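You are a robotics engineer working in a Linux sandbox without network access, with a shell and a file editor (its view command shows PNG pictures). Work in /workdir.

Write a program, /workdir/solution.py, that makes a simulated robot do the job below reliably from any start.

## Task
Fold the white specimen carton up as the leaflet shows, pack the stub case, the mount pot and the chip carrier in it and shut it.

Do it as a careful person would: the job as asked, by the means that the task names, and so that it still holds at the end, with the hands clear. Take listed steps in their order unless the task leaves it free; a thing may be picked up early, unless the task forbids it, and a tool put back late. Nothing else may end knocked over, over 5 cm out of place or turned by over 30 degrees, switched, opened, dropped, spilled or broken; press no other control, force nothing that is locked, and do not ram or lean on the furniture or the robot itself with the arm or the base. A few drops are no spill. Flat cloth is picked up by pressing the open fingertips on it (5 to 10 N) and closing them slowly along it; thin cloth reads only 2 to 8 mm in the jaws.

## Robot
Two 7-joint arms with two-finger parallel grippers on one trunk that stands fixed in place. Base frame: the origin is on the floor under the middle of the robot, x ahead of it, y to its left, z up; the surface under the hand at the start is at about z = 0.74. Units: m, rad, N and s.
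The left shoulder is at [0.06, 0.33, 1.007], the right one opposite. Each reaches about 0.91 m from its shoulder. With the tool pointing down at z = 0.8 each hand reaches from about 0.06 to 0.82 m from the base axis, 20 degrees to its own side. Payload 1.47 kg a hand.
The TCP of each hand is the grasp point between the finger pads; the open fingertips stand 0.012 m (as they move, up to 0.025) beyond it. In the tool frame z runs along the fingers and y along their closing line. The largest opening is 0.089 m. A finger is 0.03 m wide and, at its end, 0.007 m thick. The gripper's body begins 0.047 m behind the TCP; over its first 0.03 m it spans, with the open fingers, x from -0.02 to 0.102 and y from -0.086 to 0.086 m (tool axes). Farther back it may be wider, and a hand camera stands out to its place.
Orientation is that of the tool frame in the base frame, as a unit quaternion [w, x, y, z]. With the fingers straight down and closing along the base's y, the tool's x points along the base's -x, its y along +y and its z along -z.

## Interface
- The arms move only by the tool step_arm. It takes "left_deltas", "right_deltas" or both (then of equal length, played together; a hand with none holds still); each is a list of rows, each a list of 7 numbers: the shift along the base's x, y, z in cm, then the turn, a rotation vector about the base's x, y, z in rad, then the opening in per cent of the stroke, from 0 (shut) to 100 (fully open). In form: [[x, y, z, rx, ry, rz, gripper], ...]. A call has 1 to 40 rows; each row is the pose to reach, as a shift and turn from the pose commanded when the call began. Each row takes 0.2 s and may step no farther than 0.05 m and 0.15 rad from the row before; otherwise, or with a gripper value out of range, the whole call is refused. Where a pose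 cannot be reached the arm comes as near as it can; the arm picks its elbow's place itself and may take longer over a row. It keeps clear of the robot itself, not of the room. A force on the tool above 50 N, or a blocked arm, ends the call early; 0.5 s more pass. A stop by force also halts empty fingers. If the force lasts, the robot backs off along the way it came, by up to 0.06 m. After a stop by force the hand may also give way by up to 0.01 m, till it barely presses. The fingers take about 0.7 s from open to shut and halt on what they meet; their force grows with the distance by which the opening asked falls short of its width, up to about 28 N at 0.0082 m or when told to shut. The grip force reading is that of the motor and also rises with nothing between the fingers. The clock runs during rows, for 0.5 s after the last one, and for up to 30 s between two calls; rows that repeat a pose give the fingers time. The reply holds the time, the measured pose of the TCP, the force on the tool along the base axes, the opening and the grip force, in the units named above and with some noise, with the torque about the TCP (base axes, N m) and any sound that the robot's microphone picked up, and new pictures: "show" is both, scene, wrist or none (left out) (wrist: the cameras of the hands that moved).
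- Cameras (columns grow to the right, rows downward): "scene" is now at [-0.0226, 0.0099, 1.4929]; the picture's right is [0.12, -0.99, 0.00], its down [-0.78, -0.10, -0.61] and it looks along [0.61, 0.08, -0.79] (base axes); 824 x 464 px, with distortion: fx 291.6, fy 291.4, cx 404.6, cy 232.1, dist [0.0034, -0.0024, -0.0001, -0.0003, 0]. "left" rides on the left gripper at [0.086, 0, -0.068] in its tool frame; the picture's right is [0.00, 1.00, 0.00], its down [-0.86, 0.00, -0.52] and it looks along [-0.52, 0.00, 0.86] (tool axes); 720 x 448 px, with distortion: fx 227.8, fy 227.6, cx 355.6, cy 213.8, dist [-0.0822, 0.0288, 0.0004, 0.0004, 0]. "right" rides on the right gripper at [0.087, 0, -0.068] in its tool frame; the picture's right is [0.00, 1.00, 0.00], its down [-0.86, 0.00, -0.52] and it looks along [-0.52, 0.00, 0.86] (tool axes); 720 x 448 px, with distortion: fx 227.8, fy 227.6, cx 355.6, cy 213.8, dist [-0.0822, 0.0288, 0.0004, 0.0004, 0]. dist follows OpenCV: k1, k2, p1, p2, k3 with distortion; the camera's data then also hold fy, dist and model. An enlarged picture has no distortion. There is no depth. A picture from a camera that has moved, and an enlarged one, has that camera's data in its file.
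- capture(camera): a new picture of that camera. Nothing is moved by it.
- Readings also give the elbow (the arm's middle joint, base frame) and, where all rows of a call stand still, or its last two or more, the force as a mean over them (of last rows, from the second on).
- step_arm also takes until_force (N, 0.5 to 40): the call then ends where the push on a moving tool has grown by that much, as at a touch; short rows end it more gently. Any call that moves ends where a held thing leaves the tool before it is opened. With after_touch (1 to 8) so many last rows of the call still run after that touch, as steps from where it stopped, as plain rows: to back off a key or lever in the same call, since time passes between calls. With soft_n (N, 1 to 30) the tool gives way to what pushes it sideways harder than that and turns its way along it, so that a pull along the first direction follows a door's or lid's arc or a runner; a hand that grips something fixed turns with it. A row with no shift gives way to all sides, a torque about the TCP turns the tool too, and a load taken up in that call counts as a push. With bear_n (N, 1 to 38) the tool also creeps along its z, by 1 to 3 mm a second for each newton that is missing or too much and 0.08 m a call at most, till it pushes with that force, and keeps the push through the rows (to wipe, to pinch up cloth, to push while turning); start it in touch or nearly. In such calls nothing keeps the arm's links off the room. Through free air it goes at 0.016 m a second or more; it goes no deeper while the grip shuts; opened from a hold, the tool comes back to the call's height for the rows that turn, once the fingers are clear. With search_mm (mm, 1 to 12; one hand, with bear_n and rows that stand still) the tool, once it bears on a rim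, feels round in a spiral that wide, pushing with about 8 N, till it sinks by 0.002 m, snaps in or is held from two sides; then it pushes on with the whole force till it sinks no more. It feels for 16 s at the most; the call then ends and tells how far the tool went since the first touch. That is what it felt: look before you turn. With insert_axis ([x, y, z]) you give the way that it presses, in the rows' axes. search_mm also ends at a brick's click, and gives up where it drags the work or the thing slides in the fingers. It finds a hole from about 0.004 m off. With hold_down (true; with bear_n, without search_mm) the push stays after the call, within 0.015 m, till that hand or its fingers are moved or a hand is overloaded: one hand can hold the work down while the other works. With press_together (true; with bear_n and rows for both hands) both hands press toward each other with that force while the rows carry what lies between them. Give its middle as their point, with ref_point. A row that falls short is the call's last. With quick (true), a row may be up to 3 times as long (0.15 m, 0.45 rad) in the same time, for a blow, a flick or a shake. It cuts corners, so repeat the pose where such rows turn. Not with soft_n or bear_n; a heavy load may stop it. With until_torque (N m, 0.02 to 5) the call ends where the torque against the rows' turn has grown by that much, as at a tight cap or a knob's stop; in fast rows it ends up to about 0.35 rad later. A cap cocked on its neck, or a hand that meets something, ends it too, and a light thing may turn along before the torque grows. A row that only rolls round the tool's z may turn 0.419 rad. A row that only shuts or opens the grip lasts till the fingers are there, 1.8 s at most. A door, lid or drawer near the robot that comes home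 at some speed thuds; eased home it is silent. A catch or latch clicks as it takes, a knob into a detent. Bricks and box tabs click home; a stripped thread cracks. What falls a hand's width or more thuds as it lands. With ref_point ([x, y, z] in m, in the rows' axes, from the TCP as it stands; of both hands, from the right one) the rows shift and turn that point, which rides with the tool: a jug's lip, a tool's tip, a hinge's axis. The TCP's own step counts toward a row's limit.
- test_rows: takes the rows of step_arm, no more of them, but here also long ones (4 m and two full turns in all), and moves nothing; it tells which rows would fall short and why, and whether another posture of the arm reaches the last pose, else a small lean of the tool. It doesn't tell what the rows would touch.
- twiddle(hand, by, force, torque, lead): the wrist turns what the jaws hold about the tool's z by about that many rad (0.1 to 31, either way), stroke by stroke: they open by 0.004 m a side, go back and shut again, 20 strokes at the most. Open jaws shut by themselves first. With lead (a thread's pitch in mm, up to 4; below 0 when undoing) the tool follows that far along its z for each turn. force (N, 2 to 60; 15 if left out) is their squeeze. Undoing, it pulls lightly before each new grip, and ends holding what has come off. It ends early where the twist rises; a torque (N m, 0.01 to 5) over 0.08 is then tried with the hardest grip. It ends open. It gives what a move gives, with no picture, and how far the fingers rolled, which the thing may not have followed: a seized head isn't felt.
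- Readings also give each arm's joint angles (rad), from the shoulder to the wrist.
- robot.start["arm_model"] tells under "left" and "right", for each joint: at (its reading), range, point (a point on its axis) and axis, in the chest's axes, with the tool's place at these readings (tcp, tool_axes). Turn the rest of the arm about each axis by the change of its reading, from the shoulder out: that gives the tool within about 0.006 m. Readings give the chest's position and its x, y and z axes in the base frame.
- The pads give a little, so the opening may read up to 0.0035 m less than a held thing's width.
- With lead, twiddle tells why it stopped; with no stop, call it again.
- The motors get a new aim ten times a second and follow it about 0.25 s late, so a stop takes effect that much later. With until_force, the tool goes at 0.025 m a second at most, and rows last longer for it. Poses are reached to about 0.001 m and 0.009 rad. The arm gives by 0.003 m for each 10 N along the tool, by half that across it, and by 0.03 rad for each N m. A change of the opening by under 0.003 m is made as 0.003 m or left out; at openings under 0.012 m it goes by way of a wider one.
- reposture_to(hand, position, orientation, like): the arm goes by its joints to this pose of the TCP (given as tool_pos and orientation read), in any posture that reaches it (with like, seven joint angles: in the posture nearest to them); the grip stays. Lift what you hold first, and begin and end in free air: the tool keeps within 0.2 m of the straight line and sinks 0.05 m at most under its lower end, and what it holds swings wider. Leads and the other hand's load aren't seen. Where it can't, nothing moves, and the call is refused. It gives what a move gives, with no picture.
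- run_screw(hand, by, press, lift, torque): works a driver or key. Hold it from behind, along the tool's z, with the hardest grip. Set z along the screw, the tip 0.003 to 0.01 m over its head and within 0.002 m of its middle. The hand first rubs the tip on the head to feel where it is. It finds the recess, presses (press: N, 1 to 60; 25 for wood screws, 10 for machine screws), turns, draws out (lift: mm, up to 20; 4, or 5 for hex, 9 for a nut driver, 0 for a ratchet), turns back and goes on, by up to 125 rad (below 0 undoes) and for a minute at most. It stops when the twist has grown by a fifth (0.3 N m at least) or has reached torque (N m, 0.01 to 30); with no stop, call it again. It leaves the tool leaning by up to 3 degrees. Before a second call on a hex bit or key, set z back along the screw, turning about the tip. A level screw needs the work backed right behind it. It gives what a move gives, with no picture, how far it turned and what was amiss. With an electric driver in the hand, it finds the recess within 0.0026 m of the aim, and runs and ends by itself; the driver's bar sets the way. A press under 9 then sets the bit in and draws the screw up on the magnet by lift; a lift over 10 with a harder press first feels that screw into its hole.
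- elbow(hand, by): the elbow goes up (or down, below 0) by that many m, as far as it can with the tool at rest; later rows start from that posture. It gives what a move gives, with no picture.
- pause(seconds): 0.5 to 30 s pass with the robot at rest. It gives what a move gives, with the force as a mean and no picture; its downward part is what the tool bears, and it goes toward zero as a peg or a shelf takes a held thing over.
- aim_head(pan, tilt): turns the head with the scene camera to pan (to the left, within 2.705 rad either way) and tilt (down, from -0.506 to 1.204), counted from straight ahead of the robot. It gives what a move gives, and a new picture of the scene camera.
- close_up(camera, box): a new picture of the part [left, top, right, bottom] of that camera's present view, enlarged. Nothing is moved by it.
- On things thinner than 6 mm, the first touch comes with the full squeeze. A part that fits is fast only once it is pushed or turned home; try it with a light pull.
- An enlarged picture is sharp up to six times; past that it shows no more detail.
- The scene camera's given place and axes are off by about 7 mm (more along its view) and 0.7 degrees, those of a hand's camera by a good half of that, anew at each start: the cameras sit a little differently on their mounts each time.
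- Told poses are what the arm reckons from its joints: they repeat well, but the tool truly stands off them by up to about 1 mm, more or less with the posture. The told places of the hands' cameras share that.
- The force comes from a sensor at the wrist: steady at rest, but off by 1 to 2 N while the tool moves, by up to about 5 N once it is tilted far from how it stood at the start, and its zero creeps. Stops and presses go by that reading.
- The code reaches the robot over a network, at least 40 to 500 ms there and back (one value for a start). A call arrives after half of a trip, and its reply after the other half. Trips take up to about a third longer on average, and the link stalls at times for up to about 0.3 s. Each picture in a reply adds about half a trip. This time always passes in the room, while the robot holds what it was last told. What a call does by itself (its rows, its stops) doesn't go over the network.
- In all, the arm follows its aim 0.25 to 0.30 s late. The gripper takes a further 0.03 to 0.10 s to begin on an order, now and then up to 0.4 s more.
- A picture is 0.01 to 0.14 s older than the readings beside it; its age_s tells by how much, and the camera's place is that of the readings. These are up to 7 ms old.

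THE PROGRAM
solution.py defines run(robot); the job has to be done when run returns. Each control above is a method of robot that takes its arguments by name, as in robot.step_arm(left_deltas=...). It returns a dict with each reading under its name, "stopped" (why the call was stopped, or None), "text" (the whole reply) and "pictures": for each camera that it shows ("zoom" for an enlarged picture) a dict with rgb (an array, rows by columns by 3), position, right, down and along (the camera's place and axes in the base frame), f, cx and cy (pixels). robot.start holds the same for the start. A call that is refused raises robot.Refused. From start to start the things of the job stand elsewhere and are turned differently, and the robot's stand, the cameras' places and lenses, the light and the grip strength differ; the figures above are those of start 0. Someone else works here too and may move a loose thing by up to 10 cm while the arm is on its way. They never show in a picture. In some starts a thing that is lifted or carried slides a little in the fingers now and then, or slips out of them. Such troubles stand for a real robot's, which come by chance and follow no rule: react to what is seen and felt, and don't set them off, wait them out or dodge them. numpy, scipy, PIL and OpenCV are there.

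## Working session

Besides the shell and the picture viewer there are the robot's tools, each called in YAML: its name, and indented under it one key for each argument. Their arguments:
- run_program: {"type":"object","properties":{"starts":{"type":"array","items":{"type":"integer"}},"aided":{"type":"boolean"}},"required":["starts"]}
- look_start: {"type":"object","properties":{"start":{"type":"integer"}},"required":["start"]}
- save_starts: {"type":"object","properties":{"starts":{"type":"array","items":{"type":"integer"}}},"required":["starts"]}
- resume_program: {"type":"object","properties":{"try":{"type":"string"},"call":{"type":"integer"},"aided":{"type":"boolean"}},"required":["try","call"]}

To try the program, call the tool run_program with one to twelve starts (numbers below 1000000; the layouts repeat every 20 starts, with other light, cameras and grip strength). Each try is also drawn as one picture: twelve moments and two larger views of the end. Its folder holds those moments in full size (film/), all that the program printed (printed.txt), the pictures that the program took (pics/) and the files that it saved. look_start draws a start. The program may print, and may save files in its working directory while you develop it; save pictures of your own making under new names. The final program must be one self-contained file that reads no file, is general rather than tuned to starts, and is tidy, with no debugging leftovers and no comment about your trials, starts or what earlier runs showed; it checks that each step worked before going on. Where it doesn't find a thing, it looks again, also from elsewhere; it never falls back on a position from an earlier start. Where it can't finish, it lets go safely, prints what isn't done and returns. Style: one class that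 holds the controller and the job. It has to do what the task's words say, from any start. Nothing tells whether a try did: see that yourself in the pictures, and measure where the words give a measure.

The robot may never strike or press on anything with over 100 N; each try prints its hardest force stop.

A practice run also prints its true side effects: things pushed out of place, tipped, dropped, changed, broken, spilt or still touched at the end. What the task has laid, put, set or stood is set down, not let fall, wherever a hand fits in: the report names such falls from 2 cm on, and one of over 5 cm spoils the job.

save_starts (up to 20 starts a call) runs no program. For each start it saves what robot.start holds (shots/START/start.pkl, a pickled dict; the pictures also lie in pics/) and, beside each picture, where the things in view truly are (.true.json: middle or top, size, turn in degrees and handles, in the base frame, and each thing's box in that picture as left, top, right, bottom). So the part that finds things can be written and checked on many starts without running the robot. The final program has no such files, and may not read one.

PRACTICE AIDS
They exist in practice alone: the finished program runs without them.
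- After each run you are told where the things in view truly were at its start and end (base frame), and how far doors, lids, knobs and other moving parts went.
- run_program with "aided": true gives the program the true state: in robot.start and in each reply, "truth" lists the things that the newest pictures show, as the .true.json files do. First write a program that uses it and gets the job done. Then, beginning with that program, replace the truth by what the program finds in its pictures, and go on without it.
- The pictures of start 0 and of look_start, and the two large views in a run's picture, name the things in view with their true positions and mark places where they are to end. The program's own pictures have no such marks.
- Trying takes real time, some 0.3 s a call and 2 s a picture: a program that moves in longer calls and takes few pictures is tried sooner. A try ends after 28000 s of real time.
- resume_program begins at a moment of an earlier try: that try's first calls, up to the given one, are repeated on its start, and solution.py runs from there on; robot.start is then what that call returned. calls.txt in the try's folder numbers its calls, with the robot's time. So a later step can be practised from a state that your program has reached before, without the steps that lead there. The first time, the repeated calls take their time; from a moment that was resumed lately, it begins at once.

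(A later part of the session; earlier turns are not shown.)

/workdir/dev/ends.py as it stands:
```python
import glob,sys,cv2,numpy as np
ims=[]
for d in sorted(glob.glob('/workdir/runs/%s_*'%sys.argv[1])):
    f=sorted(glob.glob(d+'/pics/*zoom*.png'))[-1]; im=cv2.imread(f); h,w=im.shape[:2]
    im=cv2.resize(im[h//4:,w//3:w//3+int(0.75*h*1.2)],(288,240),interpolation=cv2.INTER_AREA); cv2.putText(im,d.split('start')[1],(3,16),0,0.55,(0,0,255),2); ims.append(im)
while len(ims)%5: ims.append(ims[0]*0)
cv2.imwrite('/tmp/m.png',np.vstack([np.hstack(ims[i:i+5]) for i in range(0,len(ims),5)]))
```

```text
truly, at the start (base frame, m): white specimen carton middle [0.467, 0.082, 0.741], turned 20.0 degrees; stub case middle [0.624, 0.261, 0.75], turned -125.0 degrees; white specimen carton inside top [0.466, 0.084, 0.743], turned 20.0 degrees; mount pot middle [0.663, 0.103, 0.75], turned -49.0 degrees; chip carrier middle [0.632, -0.129, 0.749], turned 92.0 degrees; white specimen carton left front ear middle [0.405, -0.055, 0.741], turned to -0.0 degrees (shut 90.0, open 0.0); white specimen carton inner wall middle [0.522, -0.068, 0.741], turned to 0.0 degrees (shut 90.0, open 0.0); white specimen carton wall top middle [0.512, -0.043, 0.741], turned to 0.0 degrees (shut 90.0, open 0.0); white specimen carton front wall middle [0.503, -0.017, 0.741], turned to -0.0 degrees (shut 90.0, open 0.0); white specimen carton lid middle [0.395, 0.276, 0.741], turned to 0.0 degrees (shut 90.0, open 0.0); white specimen carton back wall middle [0.43, 0.181, 0.741], turned to 0.0 degrees (shut 90.0, open 0.0); white specimen carton left side middle [0.367, 0.046, 0.741], turned to -0.0 degrees (shut 90.0, open 0.0); white specimen carton left lid wing middle [0.305, 0.246, 0.741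], turned to 0.0 degrees (shut 90.0, open 0.0); white specimen carton right lid wing middle [0.484, 0.312, 0.741], turned to 0.0 degrees (shut 90.0, open 0.0); white specimen carton left back ear middle [0.331, 0.145, 0.741], turned to 0.0 degrees (shut 90.0, open 0.0); white specimen carton right front ear middle [0.603, 0.018, 0.741], turned to -0.0 degrees (shut 90.0, open 0.0)
truly, at the end (base frame, m): white specimen carton middle [0.461, -0.071, 0.741], turned 2.0 degrees; stub case middle [0.427, -0.07, 0.753], turned -88.0 degrees; white specimen carton inside top [0.461, -0.069, 0.743], turned 2.0 degrees; mount pot middle [0.494, -0.042, 0.753], turned -12.0 degrees; chip carrier middle [0.496, -0.096, 0.752], turned 92.0 degrees; white specimen carton wall top middle [0.464, -0.149, 0.789], turned to 93.8 degrees (shut 90.0, open 0.0); white specimen carton front wall middle [0.465, -0.153, 0.766], turned to 89.4 degrees (shut 90.0, open 0.0); white specimen carton inner wall middle [0.464, -0.145, 0.765], turned to 85.3 degrees (shut 90.0, open 0.0); white specimen carton lid flap middle [0.464, -0.141, 0.77], turned to 87.1 degrees (shut 90.0, open 0.0); new target middle [0.59, -0.37, 0.759], turned -90.0 degrees; white specimen carton right front ear middle [0.517, -0.147, 0.766], turned to 89.6 degrees (shut 90.0, open 0.0); white specimen carton left side middle [0.38, -0.074, 0.766], turned to 89.7 degrees (shut 90.0, open 0.0); white specimen carton left lid wing middle [0.384, -0.07, 0.771], turned to 90.2 degrees (shut 90.0, open 0.0); white specimen carton lid middle [0.461, -0.064, 0.789], turned to 92.5 degrees (shut 90.0, open 0.0); white specimen carton right lid wing middle [0.538, -0.064, 0.771], turned to 90.7 degrees (shut 90.0, open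 0.0); white specimen carton right side middle [0.543, -0.068, 0.766], turned to 89.7 degrees (shut 90.0, open 0.0)
truly, parts that move: white specimen carton left front ear turns from 90 (shut) to 0 (open) degrees: -0 at the start, -2.4 to 156.6 on the way, 89.6 at the end; white specimen carton inner wall turns from 90 (shut) to 0 (open) degrees: 0 at the start, 0 to 109.2 on the way, 85.3 at the end; white specimen carton wall top turns from 90 (shut) to 0 (open) degrees: 0 at the start, -0.2 to 98.2 on the way, 93.8 at the end; white specimen carton front wall turns from 90 (shut) to 0 (open) degrees: -0 at the start, -2.7 to 92 on the way, 89.4 at the end; white specimen carton lid turns from 90 (shut) to 0 (open) degrees: 0 at the start, -0.3 to 92.5 on the way, 92.5 at the end; white specimen carton back wall turns from 90 (shut) to 0 (open) degrees: 0 at the start, -1.4 to 90.8 on the way, 87.5 at the end; white specimen carton left side turns from 90 (shut) to 0 (open) degrees: -0 at the start, -0 to 135.8 on the way, 89.7 at the end; white specimen carton left lid wing turns from 90 (shut) to 0 (open) degrees: 0 at the start, 0 to 171.2 on the way, 90.2 at the end
The carton is packed and shut.

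start 185003: the program ran to its end; ended at 759 s after 418 calls; force stops 0; side effects: none; picture: runs/073_start185003/film.png
truly, at the start (base frame, m): white specimen carton middle [0.518, -0.119, 0.741], turned 33.0 degrees; stub case middle [0.626, 0.115, 0.75], turned 6.0 degrees; white specimen carton inside top [0.517, -0.118, 0.743], turned 33.0 degrees; mount pot middle [0.694, 0.001, 0.75], turned -157.0 degrees; chip carrier middle [0.739, -0.104, 0.749], turned 53.0 degrees; white specimen carton right lid wing middle [0.484, 0.108, 0.741], turned to 0.0 degrees (shut 90.0, open 0.0); white specimen carton left side middle [0.429, -0.177, 0.741], turned to 0.0 degrees (shut 90.0, open 0.0); white specimen carton right back ear middle [0.549, 0.026, 0.741], turned to 0.0 degrees (shut 90.0, open 0.0); white specimen carton left front ear middle [0.488, -0.267, 0.741], turned to -0.0 degrees (shut 90.0, open 0.0); white specimen carton lid middle [0.406, 0.054, 0.741], turned to 0.0 degrees (shut 90.0, open 0.0); white specimen carton lid flap middle [0.354, 0.134, 0.741], turned to 0.0 degrees (shut 90.0, open 0.0); white specimen carton left back ear middle [0.372, -0.089, 0.741], turned to 0.0 degrees (shut 90.0, open 0.0); white specimen carton front wall middle [0.576, -0.208, 0.741], turned to -0.0 degrees (shut 90.0, open 0.0); white specimen carton back wall middle [0.46, -0.031, 0.741], turned to 0.0 degrees (shut 90.0, open 0.0); white specimen carton wall top middle [0.59, -0.231, 0.741], turned to 0.0 degrees (shut 90.0, open 0.0); white specimen carton inner wall middle [0.605, -0.254, 0.741], turned to 0.0 degrees (shut 90.0, open 0.0)
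truly, at the end (base frame, m): white specimen carton middle [0.456, -0.065, 0.741], turned 3.0 degrees; stub case middle [0.421, -0.066, 0.753], turned 92.0 degrees; white specimen carton inside top [0.456, -0.064, 0.743], turned 3.0 degrees; mount pot middle [0.489, -0.033, 0.753], turned -160.0 degrees; chip carrier middle [0.491, -0.089, 0.752], turned 2.0 degrees; white specimen carton left front ear middle [0.407, -0.146, 0.766], turned to 89.6 degrees (shut 90.0, open 0.0); white specimen carton wall top middle [0.46, -0.144, 0.789], turned to 92.5 degrees (shut 90.0, open 0.0); white specimen carton front wall middle [0.46, -0.147, 0.766], turned to 89.4 degrees (shut 90.0, open 0.0); white specimen carton inner wall middle [0.46, -0.14, 0.766], turned to 86.7 degrees (shut 90.0, open 0.0); white specimen carton lid flap middle [0.459, -0.135, 0.769], turned to 86.8 degrees (shut 90.0, open 0.0); white specimen carton right front ear middle [0.512, -0.141, 0.766], turned to 89.6 degrees (shut 90.0, open 0.0); white specimen carton left side middle [0.375, -0.069, 0.766], turned to 89.5 degrees (shut 90.0, open 0.0); white specimen carton left lid wing middle [0.379, -0.065, 0.771], turned to 89.7 degrees (shut 90.0, open 0.0); white specimen carton lid middle [0.456, -0.058, 0.789], turned to 92.8 degrees (shut 90.0, open 0.0); new target middle [0.64, -0.47, 0.759], turned -90.0 degrees; white specimen carton left back ear middle [0.398, 0.011, 0.766], turned to 89.4 degrees (shut 90.0, open 0.0)
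truly, parts that move: white specimen carton right lid wing turns from 90 (shut) to 0 (open) degrees: 0 at the start, 0 to 171 on the way, 90.9 at the end; white specimen carton left side turns from 90 (shut) to 0 (open) degrees: 0 at the start, 0 to 134.8 on the way, 89.5 at the end; white specimen carton right back ear turns from 90 (shut) to 0 (open) degrees: 0 at the start, -3.1 to 172 on the way, 89.4 at the end; white specimen carton left front ear turns from 90 (shut) to 0 (open) degrees: -0 at the start, -1.4 to 157 on the way, 89.6 at the end; white specimen carton lid turns from 90 (shut) to 0 (open) degrees: 0 at the start, -0.3 to 92.8 on the way, 92.8 at the end; white specimen carton lid flap turns from 90 (shut) to 0 (open) degrees: 0 at the start, 0 to 138 on the way, 86.8 at the end; white specimen carton left back ear turns from 90 (shut) to 0 (open) degrees: 0 at the start, -1.4 to 172 on the way, 89.4 at the end; white specimen carton front wall turns from 90 (shut) to 0 (open) degrees: -0 at the start, -2.7 to 93.2 on the way, 89.4 at the end
The carton is packed and shut.

start 196005: the program ran to its end; ended at 676 s after 400 calls; force stops 0; side effects: none; picture: runs/073_start196005/film.png
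truly, at the start (base frame, m): white specimen carton middle [0.477, 0.003, 0.741], turned 23.0 degrees; stub case middle [0.622, 0.169, 0.75], turned -2.0 degrees; white specimen carton inside top [0.476, 0.005, 0.743], turned 23.0 degrees; mount pot middle [0.627, 0.277, 0.75], turned -160.0 degrees; chip carrier middle [0.654, 0.079, 0.749], turned -142.0 degrees; white specimen carton front wall middle [0.518, -0.094, 0.741], turned to -0.0 degrees (shut 90.0, open 0.0); white specimen carton left front ear middle [0.421, -0.137, 0.741], turned to -0.0 degrees (shut 90.0, open 0.0); white specimen carton wall top middle [0.528, -0.12, 0.741], turned to 0.0 degrees (shut 90.0, open 0.0); white specimen carton left side middle [0.379, -0.038, 0.741], turned to -0.0 degrees (shut 90.0, open 0.0); white specimen carton inner wall middle [0.539, -0.144, 0.741], turned to 0.0 degrees (shut 90.0, open 0.0); white specimen carton right front ear middle [0.615, -0.055, 0.741], turned to -0.0 degrees (shut 90.0, open 0.0); white specimen carton lid flap middle [0.359, 0.282, 0.741], turned to -0.0 degrees (shut 90.0, open 0.0); white specimen carton right side middle [0.574, 0.044, 0.741], turned to -0.0 degrees (shut 90.0, open 0.0); white specimen carton left back ear middle [0.338, 0.059, 0.741], turned to 0.0 degrees (shut 90.0, open 0.0); white specimen carton back wall middle [0.435, 0.101, 0.741], turned to 0.0 degrees (shut 90.0, open 0.0); white specimen carton lid middle [0.396, 0.193, 0.741], turned to 0.0 degrees (shut 90.0, open 0.0)
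truly, at the end (base frame, m): white specimen carton middle [0.449, -0.094, 0.741], turned 3.0 degrees; stub case middle [0.414, -0.096, 0.753], turned 93.0 degrees; white specimen carton inside top [0.449, -0.092, 0.743], turned 3.0 degrees; mount pot middle [0.481, -0.062, 0.753], turned -157.0 degrees; chip carrier middle [0.485, -0.123, 0.752], turned -87.0 degrees; new target middle [0.54, -0.37, 0.759], turned -90.0 degrees; white specimen carton wall top middle [0.453, -0.173, 0.789], turned to 94.6 degrees (shut 90.0, open 0.0); white specimen carton front wall middle [0.453, -0.176, 0.766], turned to 89.4 degrees (shut 90.0, open 0.0); white specimen carton inner wall middle [0.453, -0.169, 0.765], turned to 84.5 degrees (shut 90.0, open 0.0); white specimen carton lid flap middle [0.453, -0.164, 0.768], turned to 86.5 degrees (shut 90.0, open 0.0); white specimen carton right front ear middle [0.505, -0.17, 0.766], turned to 89.6 degrees (shut 90.0, open 0.0); white specimen carton left side middle [0.368, -0.098, 0.766], turned to 89.8 degrees (shut 90.0, open 0.0); white specimen carton left lid wing middle [0.372, -0.094, 0.77], turned to 91.4 degrees (shut 90.0, open 0.0); white specimen carton lid middle [0.449, -0.087, 0.789], turned to 93.1 degrees (shut 90.0, open 0.0); white specimen carton right lid wing middle [0.526, -0.086, 0.77], turned to 90.6 degrees (shut 90.0, open 0.0); white specimen carton right side middle [0.53, -0.09, 0.766], turned to 89.8 degrees (shut 90.0, open 0.0)
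truly, parts that move: white specimen carton front wall turns from 90 (shut) to 0 (open) degrees: -0 at the start, -0.7 to 92.4 on the way, 89.4 at the end; white specimen carton left front ear turns from 90 (shut) to 0 (open) degrees: -0 at the start, -1.4 to 156 on the way, 89.6 at the end; white specimen carton wall top turns from 90 (shut) to 0 (open) degrees: 0 at the start, -0.1 to 98 on the way, 94.6 at the end; white specimen carton left side turns from 90 (shut) to 0 (open) degrees: -0 at the start, -0 to 134.9 on the way, 89.8 at the end; white specimen carton inner wall turns from 90 (shut) to 0 (open) degrees: 0 at the start, 0 to 107.1 on the way, 84.5 at the end; white specimen carton right front ear turns from 90 (shut) to 0 (open) degrees: -0 at the start, -3.9 to 156 on the way, 89.6 at the end; white specimen carton lid flap turns from 90 (shut) to 0 (open) degrees: -0 at the start, -0 to 136.5 on the way, 86.5 at the end; white specimen carton right side turns from 90 (shut) to 0 (open) degrees: -0 at the start, -0 to 136.6 on the way, 89.8 at the end
The carton is packed and shut.

start 207006: the program ran to its end; ended at 828 s after 404 calls; force stops 0; side effects: none; picture: runs/073_start207006/film.png
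truly, at the start (base frame, m): white specimen carton middle [0.506, -0.143, 0.741], turned 16.0 degrees; stub case middle [0.695, 0.133, 0.75], turned -135.0 degrees; white specimen carton inside top [0.505, -0.141, 0.743], turned 16.0 degrees; mount pot middle [0.691, -0.038, 0.75], turned -23.0 degrees; chip carrier middle [0.721, -0.132, 0.749], turned -128.0 degrees; white specimen carton left front ear middle [0.433, -0.275, 0.741], turned to -0.0 degrees (shut 90.0, open 0.0); white specimen carton inner wall middle [0.549, -0.297, 0.741], turned to 0.0 degrees (shut 90.0, open 0.0); white specimen carton wall top middle [0.542, -0.271, 0.741], turned to 0.0 degrees (shut 90.0, open 0.0); white specimen carton front wall middle [0.535, -0.245, 0.741], turned to -0.0 degrees (shut 90.0, open 0.0); white specimen carton left side middle [0.404, -0.172, 0.741], turned to -0.0 degrees (shut 90.0, open 0.0); white specimen carton right front ear middle [0.637, -0.218, 0.741], turned to -0.0 degrees (shut 90.0, open 0.0); new target middle [0.64, -0.47, 0.759], turned -90.0 degrees; white specimen carton left lid wing middle [0.357, 0.033, 0.741], turned to 0.0 degrees (shut 90.0, open 0.0); white specimen carton right side middle [0.607, -0.114, 0.741], turned to -0.0 degrees (shut 90.0, open 0.0); white specimen carton lid middle [0.45, 0.056, 0.741], turned to 0.0 degrees (shut 90.0, open 0.0); white specimen carton lid flap middle [0.424, 0.148, 0.741], turned to 0.0 degrees (shut 90.0, open 0.0)
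truly, at the end (base frame, m): white specimen carton middle [0.506, -0.102, 0.741], turned 2.0 degrees; stub case middle [0.471, -0.1, 0.753], turned -88.0 degrees; white specimen carton inside top [0.506, -0.1, 0.743], turned 2.0 degrees; mount pot middle [0.537, -0.07, 0.753], turned -22.0 degrees; chip carrier middle [0.54, -0.127, 0.752], turned -178.0 degrees; white specimen carton left front ear middle [0.456, -0.182, 0.766], turned to 89.6 degrees (shut 90.0, open 0.0); white specimen carton wall top middle [0.508, -0.18, 0.789], turned to 93.5 degrees (shut 90.0, open 0.0); white specimen carton front wall middle [0.509, -0.184, 0.766], turned to 89.4 degrees (shut 90.0, open 0.0); white specimen carton lid flap middle [0.508, -0.172, 0.771], turned to 87.2 degrees (shut 90.0, open 0.0); white specimen carton inner wall middle [0.508, -0.176, 0.765], turned to 85.7 degrees (shut 90.0, open 0.0); white specimen carton left side middle [0.424, -0.105, 0.766], turned to 89.7 degrees (shut 90.0, open 0.0); white specimen carton left lid wing middle [0.429, -0.101, 0.771], turned to 90.2 degrees (shut 90.0, open 0.0); white specimen carton right front ear middle [0.561, -0.178, 0.766], turned to 89.6 degrees (shut 90.0, open 0.0); white specimen carton lid middle [0.505, -0.095, 0.79], turned to 92.4 degrees (shut 90.0, open 0.0); new target middle [0.64, -0.47, 0.759], turned -90.0 degrees; white specimen carton left back ear middle [0.448, -0.025, 0.766], turned to 89.5 degrees (shut 90.0, open 0.0)
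truly, parts that move: white specimen carton left front ear turns from 90 (shut) to 0 (open) degrees: -0 at the start, -0.9 to 157.4 on the way, 89.6 at the end; white specimen carton inner wall turns from 90 (shut) to 0 (open) degrees: 0 at the start, 0 to 109.7 on the way, 85.7 at the end; white specimen carton wall top turns from 90 (shut) to 0 (open) degrees: 0 at the start, -0.1 to 98.1 on the way, 93.5 at the end; white specimen carton front wall turns from 90 (shut) to 0 (open) degrees: -0 at the start, -0.8 to 91.2 on the way, 89.4 at the end; white specimen carton left side turns from 90 (shut) to 0 (open) degrees: -0 at the start, -0 to 134.5 on the way, 89.7 at the end; white specimen carton right front ear turns from 90 (shut) to 0 (open) degrees: -0 at the start, -4.7 to 155.1 on the way, 89.6 at the end; white specimen carton left lid wing turns from 90 (shut) to 0 (open) degrees: 0 at the start, 0 to 169.4 on the way, 90.2 at the end; white specimen carton right side turns from 90 (shut) to 0 (open) degrees: -0 at the start, -0 to 137.1 on the way, 89.7 at the end
The carton is packed and shut.

start 218007: the program ran to its end; ended at 709 s after 419 calls; force stops 0; side effects: none; picture: runs/073_start218007/film.png
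truly, at the start (base frame, m): white specimen carton middle [0.402, 0.092, 0.741], turned 27.0 degrees; stub case middle [0.588, 0.152, 0.75], turned 101.0 degrees; white specimen carton inside top [0.401, 0.093, 0.743], turned 27.0 degrees; mount pot middle [0.655, 0.048, 0.75], turned -128.0 degrees; chip carrier middle [0.574, -0.116, 0.749], turned 92.0 degrees; white specimen carton inner wall middle [0.474, -0.051, 0.741], turned to 0.0 degrees (shut 90.0, open 0.0); white specimen carton wall top middle [0.462, -0.027, 0.741], turned to 0.0 degrees (shut 90.0, open 0.0); white specimen carton left front ear middle [0.356, -0.052, 0.741], turned to -0.0 degrees (shut 90.0, open 0.0); white specimen carton front wall middle [0.45, -0.003, 0.741], turned to -0.0 degrees (shut 90.0, open 0.0); white specimen carton right lid wing middle [0.393, 0.322, 0.741], turned to 0.0 degrees (shut 90.0, open 0.0); white specimen carton right back ear middle [0.449, 0.233, 0.741], turned to 0.0 degrees (shut 90.0, open 0.0); white specimen carton lid middle [0.309, 0.276, 0.741], turned to 0.0 degrees (shut 90.0, open 0.0); white specimen carton back wall middle [0.355, 0.186, 0.741], turned to 0.0 degrees (shut 90.0, open 0.0); white specimen carton right front ear middle [0.545, 0.043, 0.741], turned to -0.0 degrees (shut 90.0, open 0.0); white specimen carton left side middle [0.308, 0.044, 0.741], turned to -0.0 degrees (shut 90.0, open 0.0); new target middle [0.54, -0.37, 0.759], turned -90.0 degrees
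truly, at the end (base frame, m): white specimen carton middle [0.403, -0.076, 0.741], turned 3.0 degrees; stub case middle [0.368, -0.078, 0.753], turned 92.0 degrees; white specimen carton inside top [0.403, -0.075, 0.743], turned 3.0 degrees; mount pot middle [0.436, -0.046, 0.753], turned -35.0 degrees; chip carrier middle [0.438, -0.099, 0.752], turned 93.0 degrees; white specimen carton wall top middle [0.407, -0.155, 0.789], turned to 94.1 degrees (shut 90.0, open 0.0); new target middle [0.54, -0.37, 0.759], turned -90.0 degrees; white specimen carton front wall middle [0.407, -0.158, 0.766], turned to 89.4 degrees (shut 90.0, open 0.0); white specimen carton inner wall middle [0.407, -0.151, 0.765], turned to 85.0 degrees (shut 90.0, open 0.0); white specimen carton lid flap middle [0.407, -0.146, 0.768], turned to 86.4 degrees (shut 90.0, open 0.0); white specimen carton right front ear middle [0.46, -0.152, 0.766], turned to 89.6 degrees (shut 90.0, open 0.0); white specimen carton left side middle [0.322, -0.081, 0.766], turned to 89.7 degrees (shut 90.0, open 0.0); white specimen carton left lid wing middle [0.326, -0.076, 0.77], turned to 90.5 degrees (shut 90.0, open 0.0); white specimen carton lid middle [0.403, -0.069, 0.789], turned to 93.2 degrees (shut 90.0, open 0.0); white specimen carton right lid wing middle [0.48, -0.068, 0.77], turned to 90.0 degrees (shut 90.0, open 0.0); white specimen carton right side middle [0.485, -0.072, 0.766], turned to 89.7 degrees (shut 90.0, open 0.0)
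truly, parts that move: white specimen carton inner wall turns from 90 (shut) to 0 (open) degrees: 0 at the start, 0 to 107.8 on the way, 85 at the end; white specimen carton wall top turns from 90 (shut) to 0 (open) degrees: 0 at the start, -0.1 to 98.1 on the way, 94.1 at the end; white specimen carton left front ear turns from 90 (shut) to 0 (open) degrees: -0 at the start, -2.2 to 157.2 on the way, 89.6 at the end; white specimen carton front wall turns from 90 (shut) to 0 (open) degrees: -0 at the start, -1.3 to 92.1 on the way, 89.4 at the end; white specimen carton right lid wing turns from 90 (shut) to 0 (open) degrees: 0 at the start, 0 to 170.7 on the way, 90 at the end; white specimen carton right back ear turns from 90 (shut) to 0 (open) degrees: 0 at the start, -4.1 to 172 on the way, 89.4 at the end; white specimen carton lid turns from 90 (shut) to 0 (open) degrees: 0 at the start, -0.3 to 93.2 on the way, 93.2 at the end; white specimen carton back wall turns from 90 (shut) to 0 (open) degrees: 0 at the start, -1.4 to 90.8 on the way, 87.4 at the end
The carton is packed and shut.

start 229016: the program ran to its end; ended at 717 s after 402 calls; force stops 0; side effects: none; picture: runs/073_start229016/film.png
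truly, at the start (base frame, m): white specimen carton middle [0.379, -0.017, 0.741], turned -3.0 degrees; stub case middle [0.562, 0.034, 0.75], turned 101.0 degrees; white specimen carton inside top [0.379, -0.015, 0.743], turned -3.0 degrees; mount pot middle [0.564, 0.224, 0.75], turned 45.0 degrees; chip carrier middle [0.548, -0.122, 0.749], turned -89.0 degrees; white specimen carton lid flap middle [0.394, 0.285, 0.741], turned to -0.0 degrees (shut 90.0, open 0.0); white specimen carton right lid wing middle [0.484, 0.188, 0.741], turned to 0.0 degrees (shut 90.0, open 0.0); white specimen carton lid middle [0.389, 0.189, 0.741], turned to 0.0 degrees (shut 90.0, open 0.0); white specimen carton left lid wing middle [0.294, 0.197, 0.741], turned to 0.0 degrees (shut 90.0, open 0.0); white specimen carton right back ear middle [0.489, 0.083, 0.741], turned to 0.0 degrees (shut 90.0, open 0.0); white specimen carton back wall middle [0.384, 0.089, 0.741], turned to 0.0 degrees (shut 90.0, open 0.0); white specimen carton inner wall middle [0.371, -0.176, 0.741], turned to 0.0 degrees (shut 90.0, open 0.0); white specimen carton wall top middle [0.372, -0.15, 0.741], turned to 0.0 degrees (shut 90.0, open 0.0); white specimen carton right front ear middle [0.479, -0.129, 0.741], turned to -0.0 degrees (shut 90.0, open 0.0); white specimen carton front wall middle [0.373, -0.122, 0.741], turned to -0.0 degrees (shut 90.0, open 0.0); white specimen carton left back ear middle [0.279, 0.094, 0.741], turned to 0.0 degrees (shut 90.0, open 0.0)
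truly, at the end (base frame, m): white specimen carton middle [0.381, -0.072, 0.741], turned -1.0 degrees; stub case middle [0.346, -0.069, 0.753], turned 89.0 degrees; white specimen carton inside top [0.381, -0.07, 0.743], turned -1.0 degrees; mount pot middle [0.415, -0.045, 0.753], turned 134.0 degrees; chip carrier middle [0.413, -0.097, 0.752], turned 179.0 degrees; new target middle [0.49, -0.42, 0.759], turned -90.0 degrees; white specimen carton wall top middle [0.38, -0.15, 0.789], turned to 93.0 degrees (shut 90.0, open 0.0); white specimen carton front wall middle [0.38, -0.153, 0.766], turned to 89.4 degrees (shut 90.0, open 0.0); white specimen carton inner wall middle [0.38, -0.146, 0.765], turned to 86.1 degrees (shut 90.0, open 0.0); white specimen carton lid flap middle [0.38, -0.142, 0.765], turned to 85.2 degrees (shut 90.0, open 0.0); white specimen carton right front ear middle [0.432, -0.151, 0.766], turned to 89.6 degrees (shut 90.0, open 0.0); white specimen carton lid middle [0.381, -0.065, 0.787], turned to 94.5 degrees (shut 90.0, open 0.0); white specimen carton left side middle [0.299, -0.071, 0.766], turned to 89.6 degrees (shut 90.0, open 0.0); white specimen carton left lid wing middle [0.303, -0.066, 0.768], turned to 88.7 degrees (shut 90.0, open 0.0); white specimen carton right side middle [0.462, -0.073, 0.766], turned to 89.6 degrees (shut 90.0, open 0.0); white specimen carton right lid wing middle [0.457, -0.068, 0.768], turned to 91.5 degrees (shut 90.0, open 0.0)
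truly, parts that move: white specimen carton lid flap turns from 90 (shut) to 0 (open) degrees: -0 at the start, -0 to 137.7 on the way, 85.2 at the end; white specimen carton right lid wing turns from 90 (shut) to 0 (open) degrees: 0 at the start, 0 to 172 on the way, 91.5 at the end; white specimen carton lid turns from 90 (shut) to 0 (open) degrees: 0 at the start, -0.2 to 94.5 on the way, 94.5 at the end; white specimen carton left lid wing turns from 90 (shut) to 0 (open) degrees: 0 at the start, 0 to 167.9 on the way, 88.7 at the end; white specimen carton right back ear turns from 90 (shut) to 0 (open) degrees: 0 at the start, -3.4 to 172 on the way, 89.6 at the end; white specimen carton back wall turns from 90 (shut) to 0 (open) degrees: 0 at the start, -1.4 to 90.9 on the way, 87.5 at the end; white specimen carton inner wall turns from 90 (shut) to 0 (open) degrees: 0 at the start, 0 to 107.5 on the way, 86.1 at the end; white specimen carton wall top turns from 90 (shut) to 0 (open) degrees: 0 at the start, -0.2 to 98.5 on the way, 93 at the end
The carton is packed and shut.
```

```bash
cd /workdir; python3 dev/ends.py 073
```

```text
(no output)
```

View /tmp/m.png

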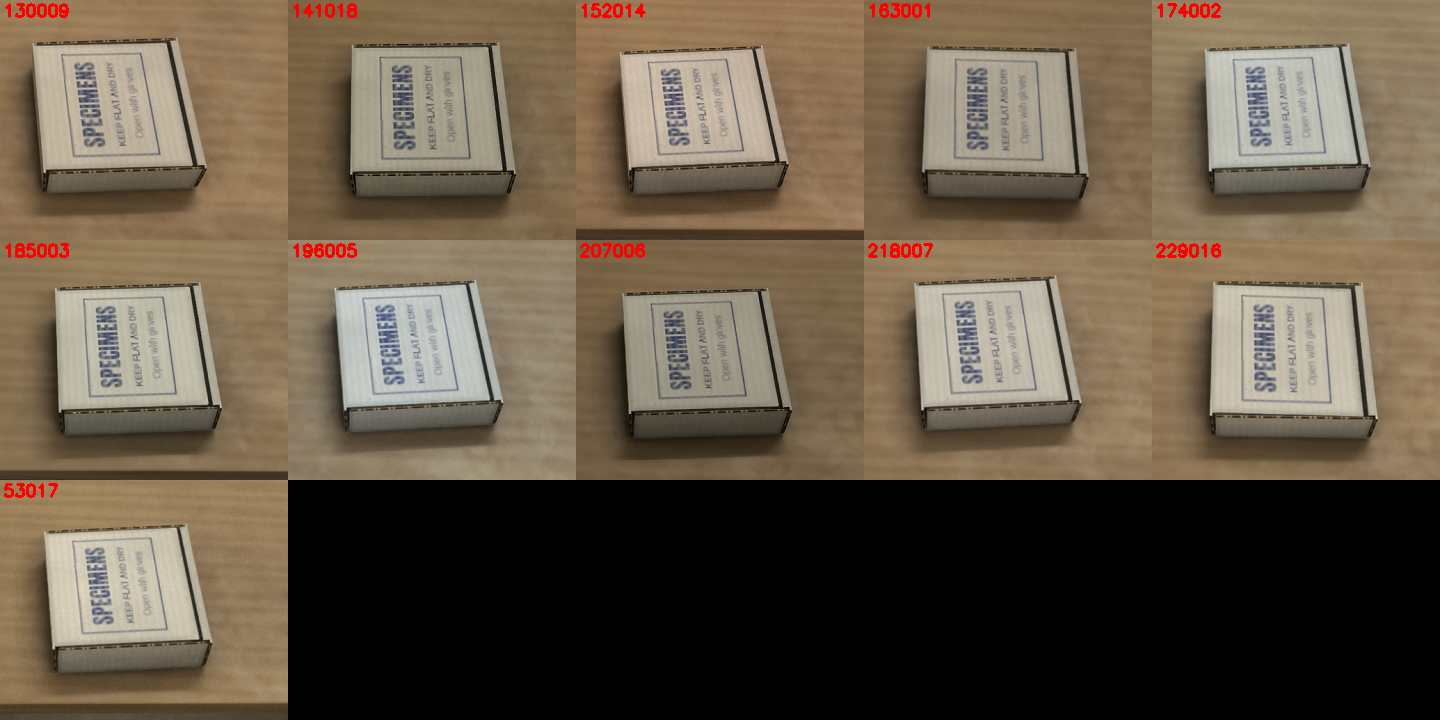

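run_program:
  starts: [340100,451224,562348,673470,784591,895612,906733,917855,928979,939097]

```text
start 340100: the program ran to its end; ended at 723 s after 424 calls; force stops 0; side effects: none; picture: runs/074_start340100/film.png
truly, at the start (base frame, m): white specimen carton middle [0.503, -0.01, 0.741], turned 0.0 degrees; stub case middle [0.767, 0.145, 0.75], turned -102.0 degrees; white specimen carton inside top [0.503, -0.008, 0.743], turned 0.0 degrees; mount pot middle [0.737, -0.027, 0.75], turned -111.0 degrees; chip carrier middle [0.727, -0.148, 0.749], turned 54.0 degrees; white specimen carton left front ear middle [0.398, -0.117, 0.741], turned to -0.0 degrees (shut 90.0, open 0.0); white specimen carton inner wall middle [0.503, -0.17, 0.741], turned to 0.0 degrees (shut 90.0, open 0.0); white specimen carton wall top middle [0.503, -0.143, 0.741], turned to 0.0 degrees (shut 90.0, open 0.0); white specimen carton front wall middle [0.503, -0.116, 0.741], turned to -0.0 degrees (shut 90.0, open 0.0); white specimen carton left side middle [0.397, -0.01, 0.741], turned to -0.0 degrees (shut 90.0, open 0.0); white specimen carton right front ear middle [0.609, -0.117, 0.741], turned to -0.0 degrees (shut 90.0, open 0.0); white specimen carton left lid wing middle [0.407, 0.199, 0.741], turned to 0.0 degrees (shut 90.0, open 0.0); white specimen carton lid middle [0.503, 0.196, 0.741], turned to 0.0 degrees (shut 90.0, open 0.0); white specimen carton right side middle [0.609, -0.01, 0.741], turned to -0.0 degrees (shut 90.0, open 0.0); white specimen carton left back ear middle [0.398, 0.095, 0.741], turned to 0.0 degrees (shut 90.0, open 0.0); white specimen carton lid flap middle [0.503, 0.292, 0.741], turned to -0.0 degrees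 (shut 90.0, open 0.0)
truly, at the end (base frame, m): white specimen carton middle [0.507, -0.1, 0.741], turned 3.0 degrees; stub case middle [0.472, -0.103, 0.753], turned -87.0 degrees; white specimen carton inside top [0.507, -0.098, 0.743], turned 3.0 degrees; mount pot middle [0.538, -0.069, 0.753], turned -59.0 degrees; chip carrier middle [0.54, -0.123, 0.752], turned 92.0 degrees; white specimen carton wall top middle [0.511, -0.178, 0.789], turned to 93.1 degrees (shut 90.0, open 0.0); white specimen carton front wall middle [0.511, -0.182, 0.766], turned to 89.4 degrees (shut 90.0, open 0.0); white specimen carton inner wall middle [0.511, -0.175, 0.765], turned to 86.1 degrees (shut 90.0, open 0.0); white specimen carton lid flap middle [0.51, -0.17, 0.765], turned to 85.4 degrees (shut 90.0, open 0.0); white specimen carton left side middle [0.425, -0.104, 0.766], turned to 89.5 degrees (shut 90.0, open 0.0); white specimen carton left lid wing middle [0.429, -0.099, 0.769], turned to 88.7 degrees (shut 90.0, open 0.0); white specimen carton right front ear middle [0.563, -0.176, 0.766], turned to 89.6 degrees (shut 90.0, open 0.0); white specimen carton lid middle [0.507, -0.093, 0.787], turned to 94.2 degrees (shut 90.0, open 0.0); new target middle [0.69, -0.42, 0.759], turned -90.0 degrees; white specimen carton left back ear middle [0.449, -0.024, 0.766], turned to 89.4 degrees (shut 90.0, open 0.0); white specimen carton right lid wing middle [0.584, -0.092, 0.769], turned to 90.1 degrees (shut 90.0, open 0.0)
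truly, parts that move: white specimen carton left front ear turns from 90 (shut) to 0 (open) degrees: -0 at the start, -3 to 157.3 on the way, 89.6 at the end; white specimen carton inner wall turns from 90 (shut) to 0 (open) degrees: 0 at the start, 0 to 109.3 on the way, 86.1 at the end; white specimen carton wall top turns from 90 (shut) to 0 (open) degrees: 0 at the start, -0.2 to 96.4 on the way, 93.1 at the end; white specimen carton front wall turns from 90 (shut) to 0 (open) degrees: -0 at the start, -1 to 93.2 on the way, 89.4 at the end; white specimen carton left side turns from 90 (shut) to 0 (open) degrees: -0 at the start, -0 to 136.1 on the way, 89.5 at the end; white specimen carton right front ear turns from 90 (shut) to 0 (open) degrees: -0 at the start, -2.6 to 155.9 on the way, 89.6 at the end; white specimen carton left lid wing turns from 90 (shut) to 0 (open) degrees: 0 at the start, 0 to 169.2 on the way, 88.7 at the end; white specimen carton lid turns from 90 (shut) to 0 (open) degrees: 0 at the start, -0.2 to 94.2 on the way, 94.2 at the end
The carton is packed and shut.

start 451224: the program ran to its end; ended at 743 s after 423 calls; force stops 0; side effects: none; picture: runs/074_start451224/film.png
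truly, at the start (base frame, m): white specimen carton middle [0.44, -0.132, 0.741], turned 3.0 degrees; stub case middle [0.576, 0.205, 0.75], turned -9.0 degrees; white specimen carton inside top [0.44, -0.13, 0.743], turned 3.0 degrees; mount pot middle [0.594, -0.085, 0.75], turned -149.0 degrees; chip carrier middle [0.62, -0.192, 0.749], turned -99.0 degrees; white specimen carton lid middle [0.43, 0.074, 0.741], turned to 0.0 degrees (shut 90.0, open 0.0); white specimen carton lid flap middle [0.425, 0.17, 0.741], turned to -0.0 degrees (shut 90.0, open 0.0); white specimen carton right lid wing middle [0.525, 0.082, 0.741], turned to 0.0 degrees (shut 90.0, open 0.0); white specimen carton left lid wing middle [0.334, 0.072, 0.741], turned to 0.0 degrees (shut 90.0, open 0.0); white specimen carton inner wall middle [0.448, -0.292, 0.741], turned to 0.0 degrees (shut 90.0, open 0.0); white specimen carton wall top middle [0.447, -0.265, 0.741], turned to 0.0 degrees (shut 90.0, open 0.0); white specimen carton back wall middle [0.435, -0.026, 0.741], turned to 0.0 degrees (shut 90.0, open 0.0); white specimen carton front wall middle [0.445, -0.238, 0.741], turned to -0.0 degrees (shut 90.0, open 0.0); white specimen carton right back ear middle [0.54, -0.022, 0.741], turned to 0.0 degrees (shut 90.0, open 0.0); new target middle [0.54, -0.42, 0.759], turned -90.0 degrees; white specimen carton left front ear middle [0.34, -0.244, 0.741], turned to -0.0 degrees (shut 90.0, open 0.0)
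truly, at the end (base frame, m): white specimen carton middle [0.416, -0.113, 0.741], turned 1.0 degrees; stub case middle [0.382, -0.113, 0.753], turned 91.0 degrees; white specimen carton inside top [0.416, -0.112, 0.743], turned 1.0 degrees; mount pot middle [0.448, -0.081, 0.753], turned 106.0 degrees; chip carrier middle [0.449, -0.137, 0.752], turned -179.0 degrees; white specimen carton wall top middle [0.417, -0.192, 0.789], turned to 93.4 degrees (shut 90.0, open 0.0); white specimen carton left front ear middle [0.365, -0.193, 0.766], turned to 89.6 degrees (shut 90.0, open 0.0); white specimen carton front wall middle [0.417, -0.195, 0.766], turned to 89.4 degrees (shut 90.0, open 0.0); white specimen carton inner wall middle [0.417, -0.188, 0.765], turned to 85.7 degrees (shut 90.0, open 0.0); white specimen carton lid flap middle [0.417, -0.183, 0.768], turned to 86.5 degrees (shut 90.0, open 0.0); new target middle [0.54, -0.42, 0.759], turned -90.0 degrees; white specimen carton right front ear middle [0.47, -0.191, 0.766], turned to 89.6 degrees (shut 90.0, open 0.0); white specimen carton left side middle [0.334, -0.115, 0.766], turned to 89.6 degrees (shut 90.0, open 0.0); white specimen carton left lid wing middle [0.338, -0.111, 0.77], turned to 89.3 degrees (shut 90.0, open 0.0); white specimen carton lid middle [0.415, -0.106, 0.789], turned to 93.2 degrees (shut 90.0, open 0.0); white specimen carton right lid wing middle [0.492, -0.107, 0.77], turned to 90.8 degrees (shut 90.0, open 0.0)
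truly, parts that move: white specimen carton lid turns from 90 (shut) to 0 (open) degrees: 0 at the start, -0.2 to 93.2 on the way, 93.2 at the end; white specimen carton lid flap turns from 90 (shut) to 0 (open) degrees: -0 at the start, -0 to 136.2 on the way, 86.5 at the end; white specimen carton right lid wing turns from 90 (shut) to 0 (open) degrees: 0 at the start, 0 to 172 on the way, 90.8 at the end; white specimen carton left lid wing turns from 90 (shut) to 0 (open) degrees: 0 at the start, 0 to 168.1 on the way, 89.3 at the end; white specimen carton inner wall turns from 90 (shut) to 0 (open) degrees: 0 at the start, 0 to 109.6 on the way, 85.7 at the end; white specimen carton wall top turns from 90 (shut) to 0 (open) degrees: 0 at the start, -0.2 to 98.1 on the way, 93.4 at the end; white specimen carton back wall turns from 90 (shut) to 0 (open) degrees: 0 at the start, -1.7 to 90.8 on the way, 87.4 at the end; white specimen carton front wall turns from 90 (shut) to 0 (open) degrees: -0 at the start, -1.6 to 94 on the way, 89.4 at the end
pack the mount pot: the mount pot has slipped out
The carton is packed and shut.

start 562348: the program ran to its end; ended at 764 s after 417 calls; force stops 0; side effects: none; picture: runs/074_start562348/film.png
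truly, at the start (base frame, m): white specimen carton middle [0.347, -0.154, 0.741], turned -17.0 degrees; stub case middle [0.548, 0.106, 0.75], turned -149.0 degrees; white specimen carton inside top [0.347, -0.153, 0.743], turned -17.0 degrees; mount pot middle [0.547, 0.003, 0.75], turned 154.0 degrees; chip carrier middle [0.539, -0.159, 0.749], turned 90.0 degrees; white specimen carton right side middle [0.447, -0.186, 0.741], turned to -0.0 degrees (shut 90.0, open 0.0); white specimen carton right front ear middle [0.415, -0.288, 0.741], turned to -0.0 degrees (shut 90.0, open 0.0); white specimen carton front wall middle [0.315, -0.255, 0.741], turned to -0.0 degrees (shut 90.0, open 0.0); white specimen carton lid flap middle [0.437, 0.134, 0.741], turned to -0.0 degrees (shut 90.0, open 0.0); white specimen carton right back ear middle [0.479, -0.086, 0.741], turned to 0.0 degrees (shut 90.0, open 0.0); white specimen carton wall top middle [0.307, -0.281, 0.741], turned to 0.0 degrees (shut 90.0, open 0.0); white specimen carton lid middle [0.409, 0.043, 0.741], turned to 0.0 degrees (shut 90.0, open 0.0); white specimen carton inner wall middle [0.299, -0.307, 0.741], turned to 0.0 degrees (shut 90.0, open 0.0); white specimen carton right lid wing middle [0.501, 0.017, 0.741], turned to 0.0 degrees (shut 90.0, open 0.0); white specimen carton back wall middle [0.378, -0.053, 0.741], turned to 0.0 degrees (shut 90.0, open 0.0); white specimen carton left lid wing middle [0.318, 0.074, 0.741], turned to 0.0 degrees (shut 90.0, open 0.0)
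truly, at the end (base frame, m): white specimen carton middle [0.375, -0.075, 0.741], turned 0.0 degrees; stub case middle [0.34, -0.073, 0.753], turned -90.0 degrees; white specimen carton inside top [0.375, -0.073, 0.743], turned 0.0 degrees; mount pot middle [0.409, -0.046, 0.753], turned -122.0 degrees; chip carrier middle [0.409, -0.098, 0.752], turned 0.0 degrees; new target middle [0.49, -0.47, 0.759], turned -90.0 degrees; white specimen carton wall top middle [0.375, -0.153, 0.789], turned to 93.2 degrees (shut 90.0, open 0.0); white specimen carton front wall middle [0.375, -0.156, 0.766], turned to 89.4 degrees (shut 90.0, open 0.0); white specimen carton inner wall middle [0.375, -0.149, 0.765], turned to 86.0 degrees (shut 90.0, open 0.0); white specimen carton lid flap middle [0.375, -0.145, 0.767], turned to 86.0 degrees (shut 90.0, open 0.0); white specimen carton right front ear middle [0.427, -0.153, 0.766], turned to 89.6 degrees (shut 90.0, open 0.0); white specimen carton lid middle [0.375, -0.068, 0.788], turned to 93.6 degrees (shut 90.0, open 0.0); white specimen carton left side middle [0.293, -0.074, 0.766], turned to 89.6 degrees (shut 90.0, open 0.0); white specimen carton left lid wing middle [0.297, -0.07, 0.769], turned to 88.0 degrees (shut 90.0, open 0.0); white specimen carton right lid wing middle [0.451, -0.071, 0.769], turned to 91.7 degrees (shut 90.0, open 0.0); white specimen carton right side middle [0.457, -0.075, 0.766], turned to 89.6 degrees (shut 90.0, open 0.0)
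truly, parts that move: white specimen carton right side turns from 90 (shut) to 0 (open) degrees: -0 at the start, -0 to 136.1 on the way, 89.6 at the end; white specimen carton right front ear turns from 90 (shut) to 0 (open) degrees: -0 at the start, -3 to 157.2 on the way, 89.6 at the end; white specimen carton front wall turns from 90 (shut) to 0 (open) degrees: -0 at the start, -2.9 to 91.5 on the way, 89.4 at the end; white specimen carton lid flap turns from 90 (shut) to 0 (open) degrees: -0 at the start, -0 to 135.8 on the way, 86 at the end; white specimen carton right back ear turns from 90 (shut) to 0 (open) degrees: 0 at the start, -3 to 172 on the way, 89.4 at the end; white specimen carton wall top turns from 90 (shut) to 0 (open) degrees: 0 at the start, -0.2 to 98.3 on the way, 93.2 at the end; white specimen carton lid turns from 90 (shut) to 0 (open) degrees: 0 at the start, -0.3 to 93.6 on the way, 93.6 at the end; white specimen carton inner wall turns from 90 (shut) to 0 (open) degrees: 0 at the start, 0 to 109.8 on the way, 86 at the end
The carton is packed and shut.

start 673470: the program ran to its end; ended at 889 s after 452 calls; force stops 0; side effects: none; picture: runs/074_start673470/film.png
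truly, at the start (base frame, m): white specimen carton middle [0.463, 0.0, 0.741], turned 25.0 degrees; stub case middle [0.66, -0.088, 0.75], turned -97.0 degrees; white specimen carton inside top [0.462, 0.001, 0.743], turned 25.0 degrees; mount pot middle [0.738, 0.072, 0.75], turned 153.0 degrees; chip carrier middle [0.745, -0.081, 0.749], turned -150.0 degrees; new target middle [0.64, -0.37, 0.759], turned -90.0 degrees; white specimen carton inner wall middle [0.53, -0.146, 0.741], turned to 0.0 degrees (shut 90.0, open 0.0); white specimen carton wall top middle [0.519, -0.121, 0.741], turned to 0.0 degrees (shut 90.0, open 0.0); white specimen carton lid middle [0.377, 0.187, 0.741], turned to 0.0 degrees (shut 90.0, open 0.0); white specimen carton back wall middle [0.419, 0.096, 0.741], turned to 0.0 degrees (shut 90.0, open 0.0); white specimen carton right lid wing middle [0.462, 0.23, 0.741], turned to 0.0 degrees (shut 90.0, open 0.0); white specimen carton right back ear middle [0.515, 0.139, 0.741], turned to 0.0 degrees (shut 90.0, open 0.0); white specimen carton front wall middle [0.507, -0.096, 0.741], turned to -0.0 degrees (shut 90.0, open 0.0); white specimen carton left front ear middle [0.412, -0.142, 0.741], turned to -0.0 degrees (shut 90.0, open 0.0); white specimen carton left lid wing middle [0.289, 0.15, 0.741], turned to 0.0 degrees (shut 90.0, open 0.0); white specimen carton lid flap middle [0.336, 0.274, 0.741], turned to -0.0 degrees (shut 90.0, open 0.0)
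truly, at the end (base frame, m): white specimen carton middle [0.455, -0.1, 0.741], turned 3.0 degrees; stub case middle [0.419, -0.099, 0.753], turned -87.0 degrees; white specimen carton inside top [0.455, -0.099, 0.743], turned 3.0 degrees; mount pot middle [0.486, -0.068, 0.753], turned -149.0 degrees; chip carrier middle [0.489, -0.126, 0.752], turned -87.0 degrees; white specimen carton wall top middle [0.46, -0.179, 0.789], turned to 94.2 degrees (shut 90.0, open 0.0); white specimen carton front wall middle [0.46, -0.182, 0.766], turned to 89.4 degrees (shut 90.0, open 0.0); white specimen carton inner wall middle [0.459, -0.175, 0.765], turned to 84.9 degrees (shut 90.0, open 0.0); white specimen carton lid flap middle [0.459, -0.171, 0.77], turned to 87.1 degrees (shut 90.0, open 0.0); white specimen carton right front ear middle [0.512, -0.176, 0.766], turned to 89.6 degrees (shut 90.0, open 0.0); white specimen carton left side middle [0.373, -0.105, 0.766], turned to 89.7 degrees (shut 90.0, open 0.0); white specimen carton left lid wing middle [0.378, -0.101, 0.771], turned to 91.3 degrees (shut 90.0, open 0.0); white specimen carton lid middle [0.454, -0.093, 0.789], turned to 92.5 degrees (shut 90.0, open 0.0); new target middle [0.64, -0.37, 0.759], turned -90.0 degrees; white specimen carton right lid wing middle [0.531, -0.092, 0.771], turned to 92.0 degrees (shut 90.0, open 0.0); white specimen carton right side middle [0.536, -0.096, 0.766], turned to 89.7 degrees (shut 90.0, open 0.0)
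truly, parts that move: white specimen carton inner wall turns from 90 (shut) to 0 (open) degrees: 0 at the start, 0 to 107.1 on the way, 84.9 at the end; white specimen carton wall top turns from 90 (shut) to 0 (open) degrees: 0 at the start, -0.2 to 98 on the way, 94.2 at the end; white specimen carton lid turns from 90 (shut) to 0 (open) degrees: 0 at the start, -0.3 to 92.5 on the way, 92.5 at the end; white specimen carton back wall turns from 90 (shut) to 0 (open) degrees: 0 at the start, -1.5 to 90.9 on the way, 87.5 at the end; white specimen carton right lid wing turns from 90 (shut) to 0 (open) degrees: 0 at the start, 0 to 172 on the way, 92 at the end; white specimen carton right back ear turns from 90 (shut) to 0 (open) degrees: 0 at the start, -4.1 to 172 on the way, 90.6 at the end; white specimen carton front wall turns from 90 (shut) to 0 (open) degrees: -0 at the start, -1.7 to 91.6 on the way, 89.4 at the end; white specimen carton left front ear turns from 90 (shut) to 0 (open) degrees: -0 at the start, -1.3 to 156 on the way, 89.6 at the end
pack the mount pot: the mount pot has slipped out
pack the chip carrier: the fingers do not get round the chip carrier
The carton is packed and shut.

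start 784591: the program ran to its end; ended at 731 s after 418 calls; force stops 0; side effects: none; picture: runs/074_start784591/film.png
truly, at the start (base frame, m): white specimen carton middle [0.368, 0.107, 0.741], turned 13.0 degrees; stub case middle [0.587, 0.155, 0.75], turned 26.0 degrees; white specimen carton inside top [0.367, 0.109, 0.743], turned 13.0 degrees; mount pot middle [0.601, 0.013, 0.75], turned 68.0 degrees; chip carrier middle [0.54, -0.122, 0.749], turned -73.0 degrees; white specimen carton right back ear middle [0.447, 0.233, 0.741], turned to 0.0 degrees (shut 90.0, open 0.0); white specimen carton back wall middle [0.344, 0.211, 0.741], turned to 0.0 degrees (shut 90.0, open 0.0); white specimen carton right lid wing middle [0.415, 0.333, 0.741], turned to 0.0 degrees (shut 90.0, open 0.0); white specimen carton lid middle [0.322, 0.309, 0.741], turned to 0.0 degrees (shut 90.0, open 0.0); white specimen carton right side middle [0.471, 0.131, 0.741], turned to -0.0 degrees (shut 90.0, open 0.0); white specimen carton inner wall middle [0.403, -0.049, 0.741], turned to 0.0 degrees (shut 90.0, open 0.0); white specimen carton wall top middle [0.397, -0.022, 0.741], turned to 0.0 degrees (shut 90.0, open 0.0); white specimen carton front wall middle [0.391, 0.004, 0.741], turned to -0.0 degrees (shut 90.0, open 0.0); white specimen carton left back ear middle [0.242, 0.187, 0.741], turned to 0.0 degrees (shut 90.0, open 0.0); white specimen carton left front ear middle [0.289, -0.021, 0.741], turned to -0.0 degrees (shut 90.0, open 0.0); white specimen carton left lid wing middle [0.228, 0.291, 0.741], turned to 0.0 degrees (shut 90.0, open 0.0)
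truly, at the end (base frame, m): white specimen carton middle [0.367, -0.074, 0.741], turned 1.0 degrees; stub case middle [0.334, -0.076, 0.753], turned 90.0 degrees; white specimen carton inside top [0.367, -0.072, 0.743], turned 1.0 degrees; mount pot middle [0.4, -0.04, 0.753], turned -21.0 degrees; chip carrier middle [0.401, -0.098, 0.752], turned -89.0 degrees; new target middle [0.49, -0.37, 0.759], turned -90.0 degrees; white specimen carton wall top middle [0.367, -0.152, 0.789], turned to 93.3 degrees (shut 90.0, open 0.0); white specimen carton front wall middle [0.367, -0.156, 0.766], turned to 89.4 degrees (shut 90.0, open 0.0); white specimen carton inner wall middle [0.367, -0.149, 0.765], turned to 85.8 degrees (shut 90.0, open 0.0); white specimen carton lid flap middle [0.367, -0.144, 0.768], turned to 86.7 degrees (shut 90.0, open 0.0); white specimen carton right front ear middle [0.42, -0.152, 0.766], turned to 89.6 degrees (shut 90.0, open 0.0); white specimen carton lid middle [0.367, -0.067, 0.788], turned to 93.0 degrees (shut 90.0, open 0.0); white specimen carton left side middle [0.285, -0.075, 0.766], turned to 89.7 degrees (shut 90.0, open 0.0); white specimen carton left lid wing middle [0.289, -0.071, 0.77], turned to 89.4 degrees (shut 90.0, open 0.0); white specimen carton right lid wing middle [0.444, -0.069, 0.77], turned to 90.5 degrees (shut 90.0, open 0.0); white specimen carton right side middle [0.448, -0.073, 0.766], turned to 89.7 degrees (shut 90.0, open 0.0)
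truly, parts that move: white specimen carton right back ear turns from 90 (shut) to 0 (open) degrees: 0 at the start, -3.6 to 172 on the way, 92.5 at the end; white specimen carton back wall turns from 90 (shut) to 0 (open) degrees: 0 at the start, -1.4 to 90.9 on the way, 87.8 at the end; white specimen carton right lid wing turns from 90 (shut) to 0 (open) degrees: 0 at the start, 0 to 171.4 on the way, 90.5 at the end; white specimen carton lid turns from 90 (shut) to 0 (open) degrees: 0 at the start, -0.3 to 93 on the way, 93 at the end; white specimen carton right side turns from 90 (shut) to 0 (open) degrees: -0 at the start, -0 to 136.5 on the way, 89.7 at the end; white specimen carton inner wall turns from 90 (shut) to 0 (open) degrees: 0 at the start, -0.6 to 109.5 on the way, 85.8 at the end; white specimen carton wall top turns from 90 (shut) to 0 (open) degrees: 0 at the start, -0.2 to 98.2 on the way, 93.3 at the end; white specimen carton front wall turns from 90 (shut) to 0 (open) degrees: -0 at the start, -1.5 to 91.2 on the way, 89.4 at the end
The carton is packed and shut.

start 895612: the program ran to its end; ended at 831 s after 423 calls; force stops 0; side effects: none; picture: runs/074_start895612/film.png
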